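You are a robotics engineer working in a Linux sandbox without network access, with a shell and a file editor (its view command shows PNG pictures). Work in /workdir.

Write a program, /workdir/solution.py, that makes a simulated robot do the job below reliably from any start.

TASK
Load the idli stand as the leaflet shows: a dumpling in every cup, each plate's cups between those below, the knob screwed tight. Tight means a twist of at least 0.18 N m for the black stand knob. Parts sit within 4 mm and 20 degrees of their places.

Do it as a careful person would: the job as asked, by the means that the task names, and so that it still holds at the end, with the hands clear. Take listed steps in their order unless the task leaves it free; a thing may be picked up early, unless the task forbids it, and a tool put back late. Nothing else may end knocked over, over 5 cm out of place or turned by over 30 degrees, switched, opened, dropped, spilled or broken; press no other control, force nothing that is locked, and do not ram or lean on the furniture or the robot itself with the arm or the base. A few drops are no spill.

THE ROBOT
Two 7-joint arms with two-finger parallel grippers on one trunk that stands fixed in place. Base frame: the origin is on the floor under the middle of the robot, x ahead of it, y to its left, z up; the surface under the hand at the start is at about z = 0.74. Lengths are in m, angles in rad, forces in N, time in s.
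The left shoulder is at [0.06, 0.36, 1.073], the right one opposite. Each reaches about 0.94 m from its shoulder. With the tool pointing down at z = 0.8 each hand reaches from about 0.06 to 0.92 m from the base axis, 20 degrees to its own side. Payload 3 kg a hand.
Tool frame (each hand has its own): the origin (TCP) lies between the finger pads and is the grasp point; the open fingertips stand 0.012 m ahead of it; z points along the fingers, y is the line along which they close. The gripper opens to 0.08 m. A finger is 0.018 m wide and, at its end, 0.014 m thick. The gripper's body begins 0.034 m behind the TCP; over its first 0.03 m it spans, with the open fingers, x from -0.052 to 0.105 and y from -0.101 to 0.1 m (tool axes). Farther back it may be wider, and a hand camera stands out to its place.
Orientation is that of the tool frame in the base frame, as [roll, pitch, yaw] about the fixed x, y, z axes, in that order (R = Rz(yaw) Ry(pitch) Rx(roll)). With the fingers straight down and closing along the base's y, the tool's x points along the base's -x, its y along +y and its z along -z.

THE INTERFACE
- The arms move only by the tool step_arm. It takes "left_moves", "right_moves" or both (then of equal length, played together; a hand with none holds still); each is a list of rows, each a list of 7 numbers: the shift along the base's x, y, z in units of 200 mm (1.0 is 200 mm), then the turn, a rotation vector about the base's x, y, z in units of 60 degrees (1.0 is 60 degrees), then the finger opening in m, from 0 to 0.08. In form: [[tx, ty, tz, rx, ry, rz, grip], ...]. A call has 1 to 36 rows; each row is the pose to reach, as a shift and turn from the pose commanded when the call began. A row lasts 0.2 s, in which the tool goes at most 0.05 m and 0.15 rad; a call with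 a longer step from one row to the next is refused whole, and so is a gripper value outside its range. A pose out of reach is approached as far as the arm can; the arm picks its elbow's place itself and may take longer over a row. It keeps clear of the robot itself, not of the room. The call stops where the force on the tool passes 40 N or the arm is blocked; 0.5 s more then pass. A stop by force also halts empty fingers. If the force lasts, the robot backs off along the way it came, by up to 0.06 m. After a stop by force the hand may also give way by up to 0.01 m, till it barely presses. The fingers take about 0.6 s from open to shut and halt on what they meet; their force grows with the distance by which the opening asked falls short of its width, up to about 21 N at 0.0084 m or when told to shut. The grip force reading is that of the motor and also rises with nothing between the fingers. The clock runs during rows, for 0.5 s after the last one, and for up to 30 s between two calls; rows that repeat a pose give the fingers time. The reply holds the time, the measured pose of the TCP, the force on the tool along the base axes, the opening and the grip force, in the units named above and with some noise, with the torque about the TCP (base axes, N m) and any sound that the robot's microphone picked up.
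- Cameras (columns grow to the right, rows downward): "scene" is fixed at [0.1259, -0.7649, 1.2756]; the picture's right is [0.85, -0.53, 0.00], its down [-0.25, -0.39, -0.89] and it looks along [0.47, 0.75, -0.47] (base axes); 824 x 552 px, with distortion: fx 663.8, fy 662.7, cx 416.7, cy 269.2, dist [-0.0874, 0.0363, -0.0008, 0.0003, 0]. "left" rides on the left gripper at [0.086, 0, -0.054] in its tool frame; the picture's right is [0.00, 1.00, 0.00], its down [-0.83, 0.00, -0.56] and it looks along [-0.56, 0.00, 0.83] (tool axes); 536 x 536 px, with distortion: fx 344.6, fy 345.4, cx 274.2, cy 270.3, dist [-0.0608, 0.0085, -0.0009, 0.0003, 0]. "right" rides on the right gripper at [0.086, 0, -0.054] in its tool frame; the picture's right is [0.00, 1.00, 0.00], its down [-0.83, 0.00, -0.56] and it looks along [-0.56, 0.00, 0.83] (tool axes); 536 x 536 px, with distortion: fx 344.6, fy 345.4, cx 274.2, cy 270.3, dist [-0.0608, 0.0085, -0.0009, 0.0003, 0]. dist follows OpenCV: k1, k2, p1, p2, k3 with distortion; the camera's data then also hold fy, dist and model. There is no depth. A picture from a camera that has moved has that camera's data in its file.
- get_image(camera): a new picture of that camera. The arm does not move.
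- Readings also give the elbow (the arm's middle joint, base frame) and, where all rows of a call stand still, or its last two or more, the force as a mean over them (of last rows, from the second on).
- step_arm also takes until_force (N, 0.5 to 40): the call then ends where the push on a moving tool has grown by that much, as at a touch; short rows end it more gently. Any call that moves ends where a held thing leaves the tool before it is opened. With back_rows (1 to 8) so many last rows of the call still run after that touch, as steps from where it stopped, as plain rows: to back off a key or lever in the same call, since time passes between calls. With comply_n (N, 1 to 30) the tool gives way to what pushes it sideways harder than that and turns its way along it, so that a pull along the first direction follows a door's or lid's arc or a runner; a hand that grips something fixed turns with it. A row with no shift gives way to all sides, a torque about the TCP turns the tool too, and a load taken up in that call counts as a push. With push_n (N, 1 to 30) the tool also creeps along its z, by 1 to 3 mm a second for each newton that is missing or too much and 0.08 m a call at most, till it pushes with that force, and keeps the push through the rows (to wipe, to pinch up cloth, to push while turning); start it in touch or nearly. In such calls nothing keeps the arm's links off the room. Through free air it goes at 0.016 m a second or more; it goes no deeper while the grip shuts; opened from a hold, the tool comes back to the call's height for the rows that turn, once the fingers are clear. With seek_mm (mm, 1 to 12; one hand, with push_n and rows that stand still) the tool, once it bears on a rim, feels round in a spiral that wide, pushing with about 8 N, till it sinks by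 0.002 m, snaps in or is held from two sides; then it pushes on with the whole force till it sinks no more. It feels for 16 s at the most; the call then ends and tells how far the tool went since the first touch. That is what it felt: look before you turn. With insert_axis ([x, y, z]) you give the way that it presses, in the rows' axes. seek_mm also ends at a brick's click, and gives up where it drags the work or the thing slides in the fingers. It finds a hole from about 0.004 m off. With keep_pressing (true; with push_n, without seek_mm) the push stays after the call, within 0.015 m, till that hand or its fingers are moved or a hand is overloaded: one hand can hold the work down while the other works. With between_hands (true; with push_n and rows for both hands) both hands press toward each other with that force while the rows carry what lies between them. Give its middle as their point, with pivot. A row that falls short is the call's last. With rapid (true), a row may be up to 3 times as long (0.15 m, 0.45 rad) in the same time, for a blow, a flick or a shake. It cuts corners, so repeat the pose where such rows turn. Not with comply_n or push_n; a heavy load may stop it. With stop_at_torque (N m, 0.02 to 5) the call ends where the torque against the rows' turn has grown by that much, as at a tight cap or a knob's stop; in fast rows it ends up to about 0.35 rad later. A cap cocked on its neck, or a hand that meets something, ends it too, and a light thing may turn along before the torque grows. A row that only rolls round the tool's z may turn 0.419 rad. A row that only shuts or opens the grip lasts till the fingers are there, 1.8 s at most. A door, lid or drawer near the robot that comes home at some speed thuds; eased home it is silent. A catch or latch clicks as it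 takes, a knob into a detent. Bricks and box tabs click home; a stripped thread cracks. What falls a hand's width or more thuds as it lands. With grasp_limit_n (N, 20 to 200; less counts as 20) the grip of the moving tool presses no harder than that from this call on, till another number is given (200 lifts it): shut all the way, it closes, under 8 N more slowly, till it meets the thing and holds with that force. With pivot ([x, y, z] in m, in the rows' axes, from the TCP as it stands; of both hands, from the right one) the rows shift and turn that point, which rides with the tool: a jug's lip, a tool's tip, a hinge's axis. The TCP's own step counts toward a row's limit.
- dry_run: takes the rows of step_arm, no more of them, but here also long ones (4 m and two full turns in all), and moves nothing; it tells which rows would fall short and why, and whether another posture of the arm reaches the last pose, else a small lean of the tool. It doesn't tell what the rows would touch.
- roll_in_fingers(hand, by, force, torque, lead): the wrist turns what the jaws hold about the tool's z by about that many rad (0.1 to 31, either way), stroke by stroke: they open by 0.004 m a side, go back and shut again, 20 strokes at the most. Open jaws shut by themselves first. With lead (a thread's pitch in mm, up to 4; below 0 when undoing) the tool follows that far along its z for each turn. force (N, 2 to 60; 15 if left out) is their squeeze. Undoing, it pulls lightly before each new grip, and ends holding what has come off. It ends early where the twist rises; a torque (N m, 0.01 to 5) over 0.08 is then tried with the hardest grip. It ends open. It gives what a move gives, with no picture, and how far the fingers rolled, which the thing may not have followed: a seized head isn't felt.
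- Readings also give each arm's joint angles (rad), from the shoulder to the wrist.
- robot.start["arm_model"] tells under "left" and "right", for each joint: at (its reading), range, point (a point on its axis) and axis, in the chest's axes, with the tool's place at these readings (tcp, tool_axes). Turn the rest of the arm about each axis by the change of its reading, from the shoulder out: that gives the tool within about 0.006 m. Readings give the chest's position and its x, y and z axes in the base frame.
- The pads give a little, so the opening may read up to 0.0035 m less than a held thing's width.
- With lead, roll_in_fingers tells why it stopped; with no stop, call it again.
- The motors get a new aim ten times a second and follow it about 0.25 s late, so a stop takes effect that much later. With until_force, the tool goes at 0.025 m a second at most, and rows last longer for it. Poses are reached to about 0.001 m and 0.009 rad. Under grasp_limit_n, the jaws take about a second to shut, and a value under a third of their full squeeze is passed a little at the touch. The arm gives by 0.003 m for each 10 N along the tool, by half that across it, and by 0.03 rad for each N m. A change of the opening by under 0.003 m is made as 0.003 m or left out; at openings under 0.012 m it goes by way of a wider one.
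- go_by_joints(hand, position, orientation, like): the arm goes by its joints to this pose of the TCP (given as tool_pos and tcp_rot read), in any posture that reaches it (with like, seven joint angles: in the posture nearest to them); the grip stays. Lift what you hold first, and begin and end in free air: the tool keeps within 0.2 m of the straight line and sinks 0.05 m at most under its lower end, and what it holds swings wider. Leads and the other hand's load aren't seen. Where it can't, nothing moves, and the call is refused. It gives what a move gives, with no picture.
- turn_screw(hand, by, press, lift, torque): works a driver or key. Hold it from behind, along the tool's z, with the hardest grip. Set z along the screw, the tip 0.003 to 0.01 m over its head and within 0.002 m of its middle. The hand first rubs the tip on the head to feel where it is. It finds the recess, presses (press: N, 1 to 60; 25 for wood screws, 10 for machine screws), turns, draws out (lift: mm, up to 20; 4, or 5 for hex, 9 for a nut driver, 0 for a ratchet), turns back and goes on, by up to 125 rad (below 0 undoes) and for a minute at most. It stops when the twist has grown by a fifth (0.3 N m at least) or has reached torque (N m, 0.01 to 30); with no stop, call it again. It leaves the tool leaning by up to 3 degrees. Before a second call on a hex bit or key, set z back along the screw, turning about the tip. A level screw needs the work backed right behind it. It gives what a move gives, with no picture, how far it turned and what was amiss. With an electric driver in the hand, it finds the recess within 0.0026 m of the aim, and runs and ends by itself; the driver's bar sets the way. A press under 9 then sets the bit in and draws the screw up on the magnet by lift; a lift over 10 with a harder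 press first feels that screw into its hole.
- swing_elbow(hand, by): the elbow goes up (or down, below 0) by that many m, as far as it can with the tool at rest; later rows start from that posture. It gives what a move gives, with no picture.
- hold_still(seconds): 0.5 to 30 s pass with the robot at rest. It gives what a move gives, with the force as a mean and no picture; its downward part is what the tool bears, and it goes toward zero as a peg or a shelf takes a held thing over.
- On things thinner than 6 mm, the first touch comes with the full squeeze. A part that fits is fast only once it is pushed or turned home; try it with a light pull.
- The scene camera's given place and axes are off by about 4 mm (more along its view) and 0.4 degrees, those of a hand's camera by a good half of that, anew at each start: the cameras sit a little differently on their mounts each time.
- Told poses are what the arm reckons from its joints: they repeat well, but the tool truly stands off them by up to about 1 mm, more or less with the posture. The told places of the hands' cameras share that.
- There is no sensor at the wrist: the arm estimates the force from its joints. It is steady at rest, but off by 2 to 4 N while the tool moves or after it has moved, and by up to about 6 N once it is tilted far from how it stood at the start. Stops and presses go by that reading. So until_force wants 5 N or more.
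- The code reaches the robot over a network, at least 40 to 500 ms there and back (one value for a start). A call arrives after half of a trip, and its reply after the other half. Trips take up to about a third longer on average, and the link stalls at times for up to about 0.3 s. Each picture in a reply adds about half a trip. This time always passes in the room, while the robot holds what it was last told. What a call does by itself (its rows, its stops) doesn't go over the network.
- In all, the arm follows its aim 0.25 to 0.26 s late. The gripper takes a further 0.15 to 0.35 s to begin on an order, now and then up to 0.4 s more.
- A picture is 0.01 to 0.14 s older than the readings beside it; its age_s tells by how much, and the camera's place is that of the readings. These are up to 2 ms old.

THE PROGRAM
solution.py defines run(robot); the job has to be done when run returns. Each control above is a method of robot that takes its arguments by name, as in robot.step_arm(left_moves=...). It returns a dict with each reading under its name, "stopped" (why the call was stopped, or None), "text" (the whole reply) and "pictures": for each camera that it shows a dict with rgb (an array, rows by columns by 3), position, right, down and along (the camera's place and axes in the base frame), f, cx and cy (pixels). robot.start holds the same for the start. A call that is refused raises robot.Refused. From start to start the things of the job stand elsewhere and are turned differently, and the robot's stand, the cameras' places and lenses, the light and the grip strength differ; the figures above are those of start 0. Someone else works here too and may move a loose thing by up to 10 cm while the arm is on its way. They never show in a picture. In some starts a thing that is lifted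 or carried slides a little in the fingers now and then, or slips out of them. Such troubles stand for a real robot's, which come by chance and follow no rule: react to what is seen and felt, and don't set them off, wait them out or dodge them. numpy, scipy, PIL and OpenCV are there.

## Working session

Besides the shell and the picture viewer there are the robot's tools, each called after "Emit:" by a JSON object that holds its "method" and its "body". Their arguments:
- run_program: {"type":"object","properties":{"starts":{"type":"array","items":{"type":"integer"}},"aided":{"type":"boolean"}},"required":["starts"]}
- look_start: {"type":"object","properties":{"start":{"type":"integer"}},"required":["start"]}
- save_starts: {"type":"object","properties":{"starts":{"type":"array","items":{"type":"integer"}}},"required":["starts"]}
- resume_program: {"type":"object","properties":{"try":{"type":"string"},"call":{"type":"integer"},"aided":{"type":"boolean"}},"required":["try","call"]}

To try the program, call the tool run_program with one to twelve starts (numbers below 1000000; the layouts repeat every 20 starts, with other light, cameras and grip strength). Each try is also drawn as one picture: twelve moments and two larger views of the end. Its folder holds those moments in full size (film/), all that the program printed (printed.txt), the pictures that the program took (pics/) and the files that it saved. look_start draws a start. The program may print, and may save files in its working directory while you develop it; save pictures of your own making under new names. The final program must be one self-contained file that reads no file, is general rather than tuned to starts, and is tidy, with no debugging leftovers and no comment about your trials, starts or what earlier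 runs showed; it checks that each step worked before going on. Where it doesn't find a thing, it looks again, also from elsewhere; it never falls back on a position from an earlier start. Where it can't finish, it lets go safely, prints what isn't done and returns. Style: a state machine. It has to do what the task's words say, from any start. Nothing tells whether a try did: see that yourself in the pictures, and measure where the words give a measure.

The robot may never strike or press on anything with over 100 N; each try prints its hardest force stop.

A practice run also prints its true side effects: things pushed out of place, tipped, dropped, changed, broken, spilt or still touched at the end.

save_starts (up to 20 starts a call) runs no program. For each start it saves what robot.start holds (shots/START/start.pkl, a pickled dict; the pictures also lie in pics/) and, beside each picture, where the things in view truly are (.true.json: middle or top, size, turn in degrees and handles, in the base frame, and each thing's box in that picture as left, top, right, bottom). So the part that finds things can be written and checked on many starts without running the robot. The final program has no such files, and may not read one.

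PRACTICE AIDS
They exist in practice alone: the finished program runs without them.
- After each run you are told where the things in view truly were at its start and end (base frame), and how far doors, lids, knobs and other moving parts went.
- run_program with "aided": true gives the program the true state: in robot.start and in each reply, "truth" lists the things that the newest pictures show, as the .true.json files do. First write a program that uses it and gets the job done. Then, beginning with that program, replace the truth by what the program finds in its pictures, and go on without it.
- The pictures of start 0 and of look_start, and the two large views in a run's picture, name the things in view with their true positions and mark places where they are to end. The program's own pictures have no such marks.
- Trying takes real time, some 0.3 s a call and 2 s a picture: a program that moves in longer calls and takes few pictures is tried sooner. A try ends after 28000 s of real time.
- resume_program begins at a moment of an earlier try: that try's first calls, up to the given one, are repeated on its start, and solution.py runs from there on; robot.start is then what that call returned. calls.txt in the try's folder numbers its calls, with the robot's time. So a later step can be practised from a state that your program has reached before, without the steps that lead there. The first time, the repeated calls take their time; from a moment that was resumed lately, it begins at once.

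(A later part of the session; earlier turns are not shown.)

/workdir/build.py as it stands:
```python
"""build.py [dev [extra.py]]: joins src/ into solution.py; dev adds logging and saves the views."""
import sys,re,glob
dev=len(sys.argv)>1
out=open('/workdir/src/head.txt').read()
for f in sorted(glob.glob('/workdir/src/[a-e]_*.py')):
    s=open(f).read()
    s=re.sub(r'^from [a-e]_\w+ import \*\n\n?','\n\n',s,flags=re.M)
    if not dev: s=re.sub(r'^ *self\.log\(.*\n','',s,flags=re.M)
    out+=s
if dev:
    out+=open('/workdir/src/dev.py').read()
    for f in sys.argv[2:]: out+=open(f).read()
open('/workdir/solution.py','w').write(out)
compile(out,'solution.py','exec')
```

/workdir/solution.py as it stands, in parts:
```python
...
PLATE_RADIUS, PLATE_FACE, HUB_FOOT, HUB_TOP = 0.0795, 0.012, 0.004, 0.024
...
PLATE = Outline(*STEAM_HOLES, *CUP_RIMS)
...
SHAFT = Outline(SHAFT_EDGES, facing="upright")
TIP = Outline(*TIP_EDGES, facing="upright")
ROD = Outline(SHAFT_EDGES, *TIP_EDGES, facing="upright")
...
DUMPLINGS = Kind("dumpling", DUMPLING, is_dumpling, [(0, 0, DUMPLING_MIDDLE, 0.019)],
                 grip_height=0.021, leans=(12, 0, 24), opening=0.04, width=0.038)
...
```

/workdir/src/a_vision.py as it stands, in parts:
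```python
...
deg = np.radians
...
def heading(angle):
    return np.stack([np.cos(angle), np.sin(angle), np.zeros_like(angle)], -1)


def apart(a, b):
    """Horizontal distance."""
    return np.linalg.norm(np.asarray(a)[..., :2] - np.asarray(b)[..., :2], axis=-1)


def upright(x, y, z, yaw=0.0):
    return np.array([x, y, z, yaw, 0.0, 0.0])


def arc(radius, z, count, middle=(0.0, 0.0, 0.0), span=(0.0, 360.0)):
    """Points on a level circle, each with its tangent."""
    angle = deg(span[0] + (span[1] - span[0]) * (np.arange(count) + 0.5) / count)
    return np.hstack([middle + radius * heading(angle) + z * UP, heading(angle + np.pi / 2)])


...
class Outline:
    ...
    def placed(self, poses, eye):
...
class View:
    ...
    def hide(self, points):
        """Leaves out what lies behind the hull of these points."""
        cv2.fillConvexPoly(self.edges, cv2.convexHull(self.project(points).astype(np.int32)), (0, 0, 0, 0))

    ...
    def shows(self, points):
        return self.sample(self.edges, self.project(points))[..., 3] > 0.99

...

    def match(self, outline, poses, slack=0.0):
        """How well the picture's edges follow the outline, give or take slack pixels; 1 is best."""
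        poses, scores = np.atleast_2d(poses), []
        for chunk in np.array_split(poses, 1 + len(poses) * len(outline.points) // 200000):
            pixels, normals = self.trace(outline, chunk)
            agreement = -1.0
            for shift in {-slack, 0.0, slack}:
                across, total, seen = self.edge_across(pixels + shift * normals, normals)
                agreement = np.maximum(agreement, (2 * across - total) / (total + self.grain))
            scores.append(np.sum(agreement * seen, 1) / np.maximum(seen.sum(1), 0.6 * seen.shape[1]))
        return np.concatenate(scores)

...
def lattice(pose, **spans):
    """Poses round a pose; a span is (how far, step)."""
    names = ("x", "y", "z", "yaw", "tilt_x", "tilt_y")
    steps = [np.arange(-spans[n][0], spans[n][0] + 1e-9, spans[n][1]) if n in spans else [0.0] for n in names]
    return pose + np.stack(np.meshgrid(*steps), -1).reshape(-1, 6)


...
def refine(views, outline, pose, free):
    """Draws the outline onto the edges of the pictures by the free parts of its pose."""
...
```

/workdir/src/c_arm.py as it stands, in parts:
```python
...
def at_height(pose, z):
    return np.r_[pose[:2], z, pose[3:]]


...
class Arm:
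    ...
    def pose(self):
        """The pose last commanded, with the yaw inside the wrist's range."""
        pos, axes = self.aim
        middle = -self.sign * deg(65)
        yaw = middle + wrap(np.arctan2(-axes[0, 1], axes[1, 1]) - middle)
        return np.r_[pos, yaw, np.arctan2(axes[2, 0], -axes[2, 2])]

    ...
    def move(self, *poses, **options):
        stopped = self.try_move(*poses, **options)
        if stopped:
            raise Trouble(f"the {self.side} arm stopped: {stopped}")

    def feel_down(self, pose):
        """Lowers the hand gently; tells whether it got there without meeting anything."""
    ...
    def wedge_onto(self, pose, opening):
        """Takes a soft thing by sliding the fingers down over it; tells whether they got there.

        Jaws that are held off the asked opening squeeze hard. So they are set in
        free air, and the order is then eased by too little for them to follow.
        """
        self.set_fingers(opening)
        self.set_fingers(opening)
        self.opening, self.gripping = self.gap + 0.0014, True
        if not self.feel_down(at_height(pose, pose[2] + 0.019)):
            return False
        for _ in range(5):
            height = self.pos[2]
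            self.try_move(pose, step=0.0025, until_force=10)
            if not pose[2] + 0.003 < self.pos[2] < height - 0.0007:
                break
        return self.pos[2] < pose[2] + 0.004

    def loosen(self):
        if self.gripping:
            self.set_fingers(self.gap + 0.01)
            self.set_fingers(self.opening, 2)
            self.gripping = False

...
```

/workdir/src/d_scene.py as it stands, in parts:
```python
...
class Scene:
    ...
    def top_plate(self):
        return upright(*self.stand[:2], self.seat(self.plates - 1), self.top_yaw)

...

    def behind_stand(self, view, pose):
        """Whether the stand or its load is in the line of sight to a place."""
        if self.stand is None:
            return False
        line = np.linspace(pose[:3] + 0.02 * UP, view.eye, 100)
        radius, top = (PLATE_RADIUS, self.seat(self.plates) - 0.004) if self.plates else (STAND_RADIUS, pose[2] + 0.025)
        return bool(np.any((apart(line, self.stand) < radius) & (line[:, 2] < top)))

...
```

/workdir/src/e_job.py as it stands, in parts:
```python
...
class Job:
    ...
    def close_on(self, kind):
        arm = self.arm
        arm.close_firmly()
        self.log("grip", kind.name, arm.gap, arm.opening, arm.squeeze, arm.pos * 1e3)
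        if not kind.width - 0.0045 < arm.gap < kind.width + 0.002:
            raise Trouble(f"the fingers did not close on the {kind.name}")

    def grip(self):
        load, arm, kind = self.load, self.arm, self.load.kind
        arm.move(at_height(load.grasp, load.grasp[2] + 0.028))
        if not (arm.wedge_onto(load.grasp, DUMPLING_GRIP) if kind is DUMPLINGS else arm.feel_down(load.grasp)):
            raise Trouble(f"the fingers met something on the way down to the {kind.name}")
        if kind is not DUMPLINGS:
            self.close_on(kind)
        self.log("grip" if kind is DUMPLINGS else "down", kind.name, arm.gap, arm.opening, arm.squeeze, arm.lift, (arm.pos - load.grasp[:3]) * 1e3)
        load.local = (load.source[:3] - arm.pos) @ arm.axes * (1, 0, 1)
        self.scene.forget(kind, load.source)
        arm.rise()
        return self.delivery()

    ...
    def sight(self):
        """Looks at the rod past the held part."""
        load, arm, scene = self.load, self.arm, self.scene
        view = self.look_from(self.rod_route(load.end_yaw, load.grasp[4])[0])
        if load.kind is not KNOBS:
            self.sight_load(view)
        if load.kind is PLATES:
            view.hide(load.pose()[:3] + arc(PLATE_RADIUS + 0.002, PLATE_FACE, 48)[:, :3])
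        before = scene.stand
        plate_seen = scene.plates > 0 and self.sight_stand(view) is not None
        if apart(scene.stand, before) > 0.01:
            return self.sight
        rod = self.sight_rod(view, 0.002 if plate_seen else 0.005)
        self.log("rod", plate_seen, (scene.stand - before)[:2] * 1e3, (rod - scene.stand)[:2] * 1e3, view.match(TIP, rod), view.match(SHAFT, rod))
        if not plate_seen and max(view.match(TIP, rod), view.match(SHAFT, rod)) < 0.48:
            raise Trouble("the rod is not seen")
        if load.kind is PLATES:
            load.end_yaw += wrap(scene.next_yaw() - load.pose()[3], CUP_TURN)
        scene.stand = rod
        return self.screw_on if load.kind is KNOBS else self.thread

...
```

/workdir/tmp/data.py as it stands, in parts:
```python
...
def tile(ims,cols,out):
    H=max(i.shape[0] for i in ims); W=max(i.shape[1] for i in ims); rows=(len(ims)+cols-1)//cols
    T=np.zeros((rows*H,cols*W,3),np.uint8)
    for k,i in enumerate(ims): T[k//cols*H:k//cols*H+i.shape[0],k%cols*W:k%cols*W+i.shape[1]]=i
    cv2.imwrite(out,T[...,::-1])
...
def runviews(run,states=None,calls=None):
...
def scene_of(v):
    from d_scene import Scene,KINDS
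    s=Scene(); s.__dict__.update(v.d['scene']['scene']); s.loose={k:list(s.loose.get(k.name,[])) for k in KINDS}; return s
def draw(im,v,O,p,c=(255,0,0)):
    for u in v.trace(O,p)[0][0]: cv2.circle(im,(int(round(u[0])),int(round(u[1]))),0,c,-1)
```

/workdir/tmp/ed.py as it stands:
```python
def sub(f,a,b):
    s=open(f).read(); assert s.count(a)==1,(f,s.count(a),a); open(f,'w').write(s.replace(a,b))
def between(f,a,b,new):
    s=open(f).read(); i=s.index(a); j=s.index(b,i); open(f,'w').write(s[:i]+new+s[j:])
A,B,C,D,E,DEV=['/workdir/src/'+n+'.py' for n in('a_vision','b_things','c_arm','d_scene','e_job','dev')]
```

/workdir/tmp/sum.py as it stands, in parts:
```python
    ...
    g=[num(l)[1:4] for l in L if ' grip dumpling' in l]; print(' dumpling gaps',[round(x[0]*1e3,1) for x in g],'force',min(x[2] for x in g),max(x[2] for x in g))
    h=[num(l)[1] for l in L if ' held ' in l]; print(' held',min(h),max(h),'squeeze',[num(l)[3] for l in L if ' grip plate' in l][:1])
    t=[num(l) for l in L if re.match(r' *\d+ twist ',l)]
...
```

```bash
cd /workdir; f(){ awk -v a=$2 -v b=$3 '$1>=a && $1<=b' runs/041_start$1/log.txt | grep -v ' q ' | cut -c1-230; echo; }; f 12 145 175; f 13 145 215; f 15 405 450; grep -B4 -A4 'grip dumpling 0.0372' runs/041_start16/log.txt | cut -c1-230
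```

```text
 145 inspect spacer dz -0.9785 yaw -0.7982 at [473 21.7] [0.861] [0.805 0.89 0.691] off [2.06 2.03 1.61] collar 0.6511 knob 0.01537 1111
 148 approach plate left [0.376 0.363 0.745 0] [-35 38] -95.72 [-1.84 -1.54 -0.18 3.27]
 152 grip plate 0.0179 0 44.4 [374 362 773]
 152 down plate 0.0179 0 44.4 2.1 [0.0152 -0.112 -0.138]
 155 load plate [0.149 -0.424 -0.0777] [-2.88 1.06 0.7] [0.808]
 155 rod False [0 0] [1.92 2.32] [0.402] [0.39]
 155 TROUBLE sight: the rod is not seen
 158 load plate [0.881 0.234 0.108] [0.0453 1.08 0.753] [0.806]
 158 rod False [0 0] [2.15 2.28] [0.342] [0.584]
 162 poke [-0.0651 0.0697 -8.99] [-0.8, 0.3, 0.7]
 163 down True [0.415 -0.34 1.26] None [0.0, 0.8, 3.5]
 172 grip plate 0.0173 0 43.8 [475 24.5 827]

 147 approach plate left [0.413 0.433 0.742 0] [-25 38] -86.3 [2.33 -1.55 2.74 -0.738]
 151 grip plate 0.0171 0 29.3 [415 432 774]
 151 down plate 0.0171 0 29.3 1.4 [-0.617 0.517 -0.145]
 154 load plate [-0.714 0 -0.372] [-1.37 0.721 0.576] [0.693]
 154 rod False [0 0] [0.639 0.749] [0.135] [0.437]
 154 TROUBLE sight: the rod is not seen
 157 load plate [0.0707 -0.0572 -0.0929] [-0.0268 0.647 0.672] [0.691]
 157 rod False [0 0] [0.595 0.975] [0.105] [0.452]
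 157 TROUBLE sight: the rod is not seen
 160 load plate [0.0138 0 0.0201] [-0.0313 0.684 0.668] [0.673]
 160 rod False [0 0] [0.541 1.13] [0.221] [0.405]
 160 TROUBLE sight: the rod is not seen
 183 survey {'plate': 3, 'spacer': 2, 'dumpling': 9, 'knob': 1, 'toppled spacer': 0} [0.507 0.0732 0.74] 0.7039
 185 inspect None dz -0.7964 yaw -0.9751 at [509 73.6] [0.77] [0.785 0.783 0.897] off [2.38 0.572 1.42] collar 0.5656 knob 0.2067 1111
 188 approach plate right [0.428 -0.293 0.742 0.263] [80 38] 124 [2.33 2.51 2.34 0]
 192 grip plate 0.0175 0 29.3 [430 -290 773]
 192 down plate 0.0175 0 29.3 -0.7 [-0.289 0.106 -0.22]
 195 load plate [0.0527 -0.201 -0.19] [-0.672 -0.125 -0.979] [0.8]
 195 rod False [0 0] [0.0548 -0.218] [0.679] [0.798]
 199 poke [0.0512 -0.21 -10.2] [0.0, 2.7, -2.0]
 200 down True [-0.859 0 -0.112] None [1.5, 2.3, -2.3]
 205 inspect plate dz -0.5237 yaw 58.77 at [510 72.6] [0.742] [0.256 0.251 0.142] off [0 0 0] collar -0.02289 knob 0.01232 0000
 207 approach dumpling right [0.48 -0.0944 0.744 0] [45 12] 45 [0.68 1.38 0 0]
 212 grip dumpling 0.0361 0.0371 1.4 1.8 [-0.242 0.845 0.61]
 215 held 0.8084 0.0361 1.4 [0.722 -0.474]
 215 cup 0 0.5789 [90 12] [-0.939 -0.804 0]

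 408 inspect dumpling dz -1.02 yaw 61.24 at [576 74] [0.614] [0.742 0 0.142] off [0.699 0 0] collar 0.08859 knob 0.347 1000
 410 approach dumpling right [0.518 -0.155 0.744 0] [25 12] 25 [0.907 1.18 0 0]
 415   ! grip step_arm stopped in row 8 (right hand): changed by as much as was asked;  [] [([-0.6, 0.6, 0.2], 0.0354, 1.1, 0.7738)]
 416   ! grip step_arm stopped in row 4 (right hand): changed by as much as was asked;  [] [([-0.3, -0.4, 1.2], 0.0354, 1.4, 0.7731)]
 416 TROUBLE grip: the fingers met something on the way down to the dumpling
 436 survey {'plate': 0, 'spacer': 0, 'dumpling': 2, 'knob': 1, 'toppled spacer': 0} [0.575 0.0789 0.74] 0.7492
 438 inspect None dz -1.327 yaw 61.46 at [575 74] [0.618] [0.85 0.0678 0.145] off [0.854 0 0] collar 0.2483 knob 0.3129 1000
 441 approach dumpling right [0.516 -0.155 0.744 0] [-15 12] -15 [1.11 1.45 0.603 0]
 446   ! grip step_arm stopped in row 8 (right hand): changed by as much as was asked;  [] [([-0.2, -0.9, 0.1], 0.0354, 1.4, 0.7733)]
 447 grip dumpling 0.0354 0.0365 1.3 1.8 [-0.286 0.123 1.35]
 450 held 0.7324 0.0351 0.4 [-0.285 -1.15]
 450 cup 1 0.003829 [40 12] [0.66 0.897 0]

 367 inspect plate dz 0.0829 yaw 59.69 at [510 14.6] [0.786] [0.254 0.194 0.296] off [0 0 0] collar 0.3381 knob 0.261 0000
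 367 q right [0.541 0.049 0.187 1.96 0.091 1.24 0.689]
 369 approach dumpling right [0.482 -0.201 0.744 0] [20 12] 20 [-0.514 0.978 0 0]
 374   ! grip step_arm stopped in row 8 (right hand): changed by as much as was asked;  [] [([-1.2, -0.5, 3.5], 0.0325, 15.1, 0.772)]
 375 grip dumpling 0.0372 0.0371 0.2 5.3 [-0.44 -0.236 0.437]
 378 held 0.8073 0.0372 0.5 [2.31 1.91]
 378 cup 0 0.001588 [40 22] [-0.279 -0.595 0]
 385 inspect dumpling dz -1.04 yaw 60.21 at [511 15] [0.734] [0.85 0.0224 0.201] off [2.12 0 0] collar 0.06232 knob 0.2509 1000
 385 q right [0.572 0.044 0.145 1.96 0.07 1.27 0.52]
```

```bash
cd /workdir/tmp; python - <<'EOF'
from data import *
from d_scene import *
ims=[]
for run,calls in(('041_start12',[155,158]),('041_start13',[154,157,160])):
  for v in runviews(run,calls=calls):
    im=v.picture['rgb'].copy(); s=scene_of(v); draw(im,v,ROD,s.stand,(255,0,0))
    if s.plates: draw(im,v,PLATE,s.top_plate(),(0,255,255))
    cv2.putText(im,f"{run} {v.d['call']} {v.d['state']}",(5,15),0,0.5,(255,255,0),1); ims.append(im)
tile(ims,3,'m.png')
EOF
```

```text
(no output)
```

View /workdir/tmp/m.png

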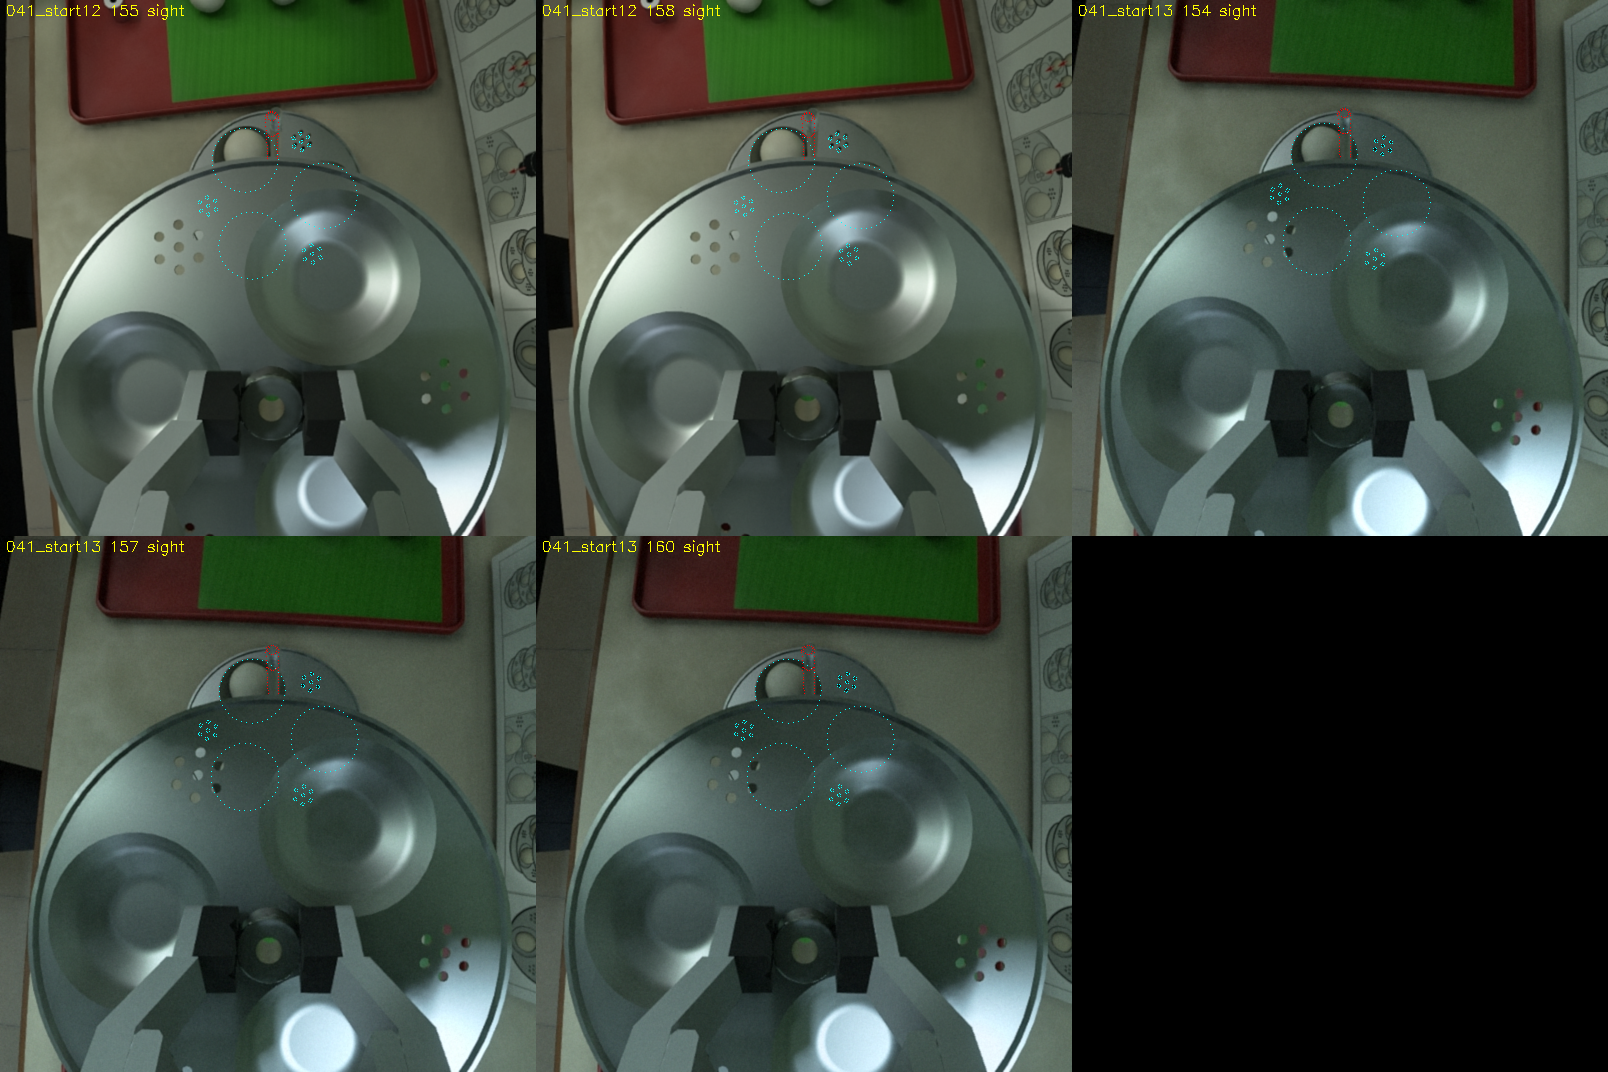

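```bash
cd /workdir; awk '$1>=163 && $1<=182' runs/041_start12/log.txt | cut -c1-200; cat > tmp/p4.py <<'EOF'
from ed import *
sub(A,'''    def match(self, outline, poses, slack=0.0):
        """How well the picture's edges follow the outline, give or take slack pixels; 1 is best."""
''','''    def match(self, outline, poses, slack=0.0, share=0.6):
        """How well the picture's edges follow the outline, give or take slack pixels; 1 is best.

        The score falls where less than this share of the outline is in sight.
        """
''')
sub(A,"0.6 * seen.shape[1]","share * seen.shape[1]")
between(C,"        if not self.feel_down(at_height(pose, pose[2] + 0.019)):","    def loosen",'''        if not self.feel_down(at_height(pose, pose[2] + 0.021)):
            return False
        idle, self.felt = self.lift, []
        for height in (0.018, 0.015, 0.012, 0.0095, 0.007, 0.004, 0.0):
            self.move(at_height(pose, pose[2] + height))
            self.felt.append(self.lift - idle)
            if self.lift - idle > 10:
                return False
        return True

''')
sub(E,'''        if kind is not DUMPLINGS:
            self.close_on(kind)
''','''        self.log("wedge", np.array(arm.felt)) if kind is DUMPLINGS else None
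        if kind is not DUMPLINGS:
            self.close_on(kind)
''')
EOF
PYTHONPATH=tmp python tmp/p4.py; cd tmp; cat > t46.py <<'EOF'
from t40 import *
from multiprocessing import Pool
def work(run):
    out=[]
    for v in runviews(run,states=['sight']):
        l=v.d['scene']['load']; s=scene_of(v)
        if l['kind']!='plate' or not s.plates: continue
        p=v.d['pos']+v.d['rot']@l['local']; v.hide(p+arc(PLATE_RADIUS+0.003,PLATE_FACE,48)[:,:3])
        def sc(g): 
            L=lattice(g,x=(0.003,0.0007),y=(0.003,0.0007),yaw=(deg(2),deg(1))); m=v.match(PLATE,L,share=0.15); return m.max(),L[m.argmax()]
        g=s.top_plate(); a,b=sc(g); seen=v.shows(PLATE.placed(g,v.eye)[0][0]).mean()
        false=[sc(g+upright(*(r*heading(t))))[0] for r in (0.008,0.014,0.03) for t in deg(np.arange(0,360,60))]
        poses=lattice(s.stand,x=(0.005,0.0004),y=(0.005,0.0004)); k=((v.match(TIP,poses)+v.match(ROD,poses))/2-(apart(poses,s.stand)/0.007)**2).argmax(); rod=refine([v],ROD,poses[k],[0,1])
        out.append(f"{run} {v.d['call']} n={s.plates} seen {seen:.2f} true {a:.2f} false {max(false):.2f} d {((b-g)[:2]*1e3).round(1)} rod {((rod-s.stand)[:2]*1e3).round(1)} {v.match(TIP,rod)[0]:.2f} {v.match(SHAFT,rod)[0]:.2f}")
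    return out
if __name__=='__main__':
    for o in Pool(2).map(work,[r.split('/')[-1] for r in sorted(glob.glob('/workdir/runs/041_*')+glob.glob('/workdir/runs/036_*')+glob.glob('/workdir/runs/028_*'))]): print('\n'.join(o))
EOF
python t46.py
```

```text
 163 down True [0.415 -0.34 1.26] None [0.0, 0.8, 3.5]
 172 grip plate 0.0173 0 43.8 [475 24.5 827]
 178 inspect plate dz -0.4764 yaw -60.28 at [477 23.6] [0.813] [0.335 0.101 0.226] off [0 0 0] collar -0.3409 knob 0.2023 0000
 178 q left [0.248 -0.031 0.449 2.26 0.072 1.05 0.309]
 180 approach dumpling left [0.506 0.239 0.744 0] [-15 12] -15 [-3.7 -2.02 0 0]
028_start4 240 n=1 seen 0.25 true 0.84 false 0.56 d [-0.9 -0.9] rod [ 0.8 -0.5] 0.41 0.88
028_start4 585 n=2 seen 0.46 true 0.76 false 0.42 d [-1.6 -0.2] rod [-1.9  0. ] 0.51 0.62
028_start5 146 n=1 seen 0.13 true 0.80 false 0.41 d [-2.3 -1.6] rod [-0.1 -0.9] 0.03 0.72
028_start5 230 n=2 seen 0.34 true 0.85 false 0.53 d [-0.2 -0.2] rod [ 1.2 -0.4] 0.49 0.77
028_start5 315 n=3 seen 0.39 true 0.89 false 0.48 d [-0.9 -1.6] rod [ 0.7 -1.4] 0.58 0.90
028_start6 255 n=1 seen 0.12 true 0.76 false 0.40 d [-0.9 -0.2] rod [-0.9 -0. ] 0.11 0.69
028_start6 479 n=2 seen 0.35 true 0.85 false 0.58 d [-0.2  0.5] rod [-0.3  0.9] 0.53 0.92
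028_start7 173 n=1 seen 0.26 true 0.52 false 0.37 d [ 1.2 -0.2] rod [ 0.5 -0.9] 0.47 0.71
028_start7 257 n=2 seen 0.33 true 0.74 false 0.44 d [ 0.5 -2.3] rod [-0.9 -0.4] 0.58 0.62
028_start7 344 n=3 seen 0.55 true 0.71 false 0.42 d [-0.2 -0.9] rod [ 0.4 -0.7] 0.45 0.46
028_start7 347 n=3 seen 0.53 true 0.69 false 0.41 d [-0.2 -0.9] rod [ 0.3 -0.8] 0.39 0.61
028_start7 350 n=3 seen 0.53 true 0.70 false 0.40 d [-0.2 -0.9] rod [ 0.3 -0.8] 0.42 0.61
028_start7 385 n=3 seen 0.54 true 0.74 false 0.39 d [-1.6 -1.6] rod [-0.4 -1.1] 0.25 0.26
028_start7 388 n=3 seen 0.53 true 0.71 false 0.39 d [-1.6 -1.6] rod [-0.3 -1. ] 0.30 0.44
028_start7 391 n=3 seen 0.53 true 0.72 false 0.39 d [-1.6 -1.6] rod [-0.3 -1. ] 0.35 0.48
028_start7 426 n=3 seen 0.53 true 0.74 false 0.38 d [-0.9 -1.6] rod [-0.5 -0.9] 0.38 0.48
028_start7 429 n=3 seen 0.53 true 0.74 false 0.38 d [-0.9 -1.6] rod [-0.6 -1. ] 0.35 0.47
028_start7 432 n=3 seen 0.52 true 0.71 false 0.40 d [-1.6 -1.6] rod [-0.4 -0.9] 0.20 0.53
028_start7 467 n=3 seen 0.55 true 0.71 false 0.42 d [-0.9 -1.6] rod [-0.8 -1.2] 0.33 0.49
028_start7 470 n=3 seen 0.54 true 0.71 false 0.42 d [-0.9 -1.6] rod [-0.5 -0.6] 0.44 0.54
028_start7 473 n=3 seen 0.54 true 0.71 false 0.42 d [-0.9 -1.6] rod [-0.5 -0.5] 0.35 0.52
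028_start7 509 n=3 seen 0.55 true 0.71 false 0.38 d [-0.9 -1.6] rod [-0.8 -1.2] 0.44 0.32
028_start7 512 n=3 seen 0.53 true 0.72 false 0.38 d [-0.9 -2.3] rod [-0.9 -1.6] 0.36 0.65
028_start8 145 n=1 seen 0.08 true 0.50 false 0.45 d [-3.  -1.6] rod [-1.3 -1.2] 0.60 0.64
028_start8 229 n=2 seen 0.33 true 0.86 false 0.55 d [-0.9 -0.9] rod [ 0.4 -1. ] 0.30 0.86
028_start8 314 n=3 seen 0.41 true 0.89 false 0.50 d [1.9 1.2] rod [0.4 0.6] 0.33 0.83
028_start9 169 n=1 seen 0.28 true 0.69 false 0.57 d [ 1.2 -0.2] rod [ 0.8 -0.9] 0.39 0.89
028_start9 271 n=2 seen 0.35 true 0.81 false 0.52 d [-1.6  0.5] rod [-1.   0.6] 0.50 0.98
028_start9 357 n=3 seen 0.55 true 0.79 false 0.42 d [-0.9 -0.2] rod [-0.9 -0.9] 0.54 0.46
036_start10 187 n=1 seen 0.11 true 0.80 false 0.39 d [-0.2  0.5] rod [-1.   0.2] 0.52 0.77
036_start10 281 n=2 seen 0.33 true 0.66 false 0.48 d [ 0.5 -0.2] rod [-0.6 -0.5] 0.24 0.67
036_start11 155 n=1 seen 0.27 true 0.51 false 0.37 d [-0.2 -0.9] rod [ 1.1 -0.9] 0.65 0.78
036_start11 249 n=2 seen 0.34 true 0.87 false 0.54 d [ 0.5 -0.2] rod [0.9 0.5] 0.32 0.81
036_start11 345 n=3 seen 0.52 true 0.72 false 0.42 d [-0.9  0.5] rod [-0.8  0.5] 0.34 0.50
036_start4 179 n=1 seen 0.25 true 0.84 false 0.60 d [-0.2 -0.2] rod [ 0.9 -1.1] 0.56 0.86
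036_start4 366 n=2 seen 0.47 true 0.72 false 0.38 d [-0.9  0.5] rod [-1.4  0.3] 0.58 0.71
036_start6 155 n=1 seen 0.15 true 0.83 false 0.40 d [-0.2 -0.9] rod [-0.7 -0.7] 0.31 0.73
036_start6 249 n=2 seen 0.34 true 0.85 false 0.51 d [-2.3 -0.9] rod [-0.6  0.1] 0.44 0.88
036_start6 373 n=3 seen 0.43 true 0.79 false 0.41 d [ 0.5 -0.2] rod [ 1.2 -0.6] 0.51 0.80
041_start10 152 n=1 seen 0.09 true 0.62 false 0.35 d [-0.9 -1.6] rod [-0.6 -1. ] 0.43 0.70
041_start10 243 n=2 seen 0.35 true 0.81 false 0.52 d [-0.2 -0.2] rod [-0.3  0.5] 0.57 0.82
041_start10 334 n=3 seen 0.41 true 0.87 false 0.51 d [ 1.2 -0.2] rod [ 0.9 -1.4] 0.48 0.86
041_start12 155 n=1 seen 0.22 true 0.87 false 0.66 d [1.2 1.9] rod [2.  2.3] 0.40 0.37
041_start12 158 n=1 seen 0.24 true 0.85 false 0.63 d [1.2 1.9] rod [2.2 2.3] 0.34 0.58
041_start12 260 n=2 seen 0.33 true 0.79 false 0.64 d [-1.6  1.9] rod [-2.7  0.7] 0.74 0.95
041_start12 352 n=3 seen 0.39 true 0.87 false 0.50 d [ 1.2 -0.9] rod [ 1.1 -1.6] 0.47 0.76
041_start13 154 n=1 seen 0.21 true 0.86 false 0.65 d [-0.2  0.5] rod [0.6 1. ] 0.15 0.42
041_start13 157 n=1 seen 0.23 true 0.85 false 0.71 d [-0.2  0.5] rod [0.6 1. ] 0.11 0.46
041_start13 160 n=1 seen 0.22 true 0.85 false 0.69 d [-0.2  0.5] rod [0.5 1.1] 0.22 0.36
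041_start13 195 n=1 seen 0.15 true 0.55 false 0.40 d [0.5 0.5] rod [ 0.1 -0.2] 0.68 0.79
041_start13 289 n=2 seen 0.31 true 0.86 false 0.53 d [1.2 1.2] rod [1.5 0.5] 0.34 0.88
041_start13 385 n=3 seen 0.48 true 0.66 false 0.38 d [0.5 1.2] rod [0. 1.] 0.27 0.58
041_start14 153 n=1 seen 0.20 true 0.84 false 0.59 d [-0.2  0.5] rod [0. 1.] 0.50 0.53
041_start14 246 n=2 seen 0.31 true 0.92 false 0.48 d [-0.9  1.2] rod [-1.9  1.5] 0.65 0.57
041_start14 339 n=3 seen 0.40 true 0.81 false 0.45 d [-0.2 -1.6] rod [ 0.5 -1.6] 0.30 0.89
041_start15 189 n=1 seen 0.27 true 0.58 false 0.46 d [-0.2  1.2] rod [0.5 2. ] 0.29 0.77
041_start15 284 n=2 seen 0.33 true 0.62 false 0.42 d [-0.2 -0.2] rod [-0.7 -0.5] 0.46 0.69
041_start15 377 n=3 seen 0.41 true 0.77 false 0.44 d [ 0.5 -0.9] rod [ 1.2 -0.6] 0.43 0.71
041_start16 153 n=1 seen 0.17 true 0.79 false 0.39 d [ 0.5 -1.6] rod [ 0.3 -1.1] 0.25 0.76
041_start16 245 n=2 seen 0.31 true 0.80 false 0.49 d [-0.9  0.5] rod [-1.1  0.8] 0.36 0.85
041_start16 347 n=3 seen 0.40 true 0.90 false 0.50 d [-0.9 -1.6] rod [-0.1 -0.7] 0.42 0.89
```

```bash
cd /workdir; cat > tmp/p5.py <<'EOF'
from ed import *
sub(D,'''    def behind_stand(self''','''    def glimpses_top(self, view):
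        """Whether a picture shows a part of the top plate, if only a sliver, in its place."""
        poses = lattice(self.top_plate(), x=(0.0028, 0.0007), y=(0.0028, 0.0007), yaw=(deg(2), deg(1)))
        return self.plates > 0 and view.match(PLATE, poses, share=0.15).max() > 0.68

    def behind_stand(self''')
sub(E,'''        if not plate_seen and max(view.match(TIP, rod), view.match(SHAFT, rod)) < 0.48:
''','''        if not (plate_seen or scene.glimpses_top(view) or max(view.match(TIP, rod), view.match(SHAFT, rod)) > 0.48):
''')
sub('/workdir/tmp/sum.py',"    h=[num(l)[1]","    w=[max(num(l)[1:]) for l in L if re.match(r' *\\d+ wedge \\[.',l)]; print(' wedge peaks',w)\n    h=[num(l)[1]")
sub('/workdir/tmp/sum.py',"if ' held ' in l]","if re.match(r' *\\d+ held ',l)]")
EOF
PYTHONPATH=tmp python tmp/p5.py; python build.py dev
```

```text
(no output)
```

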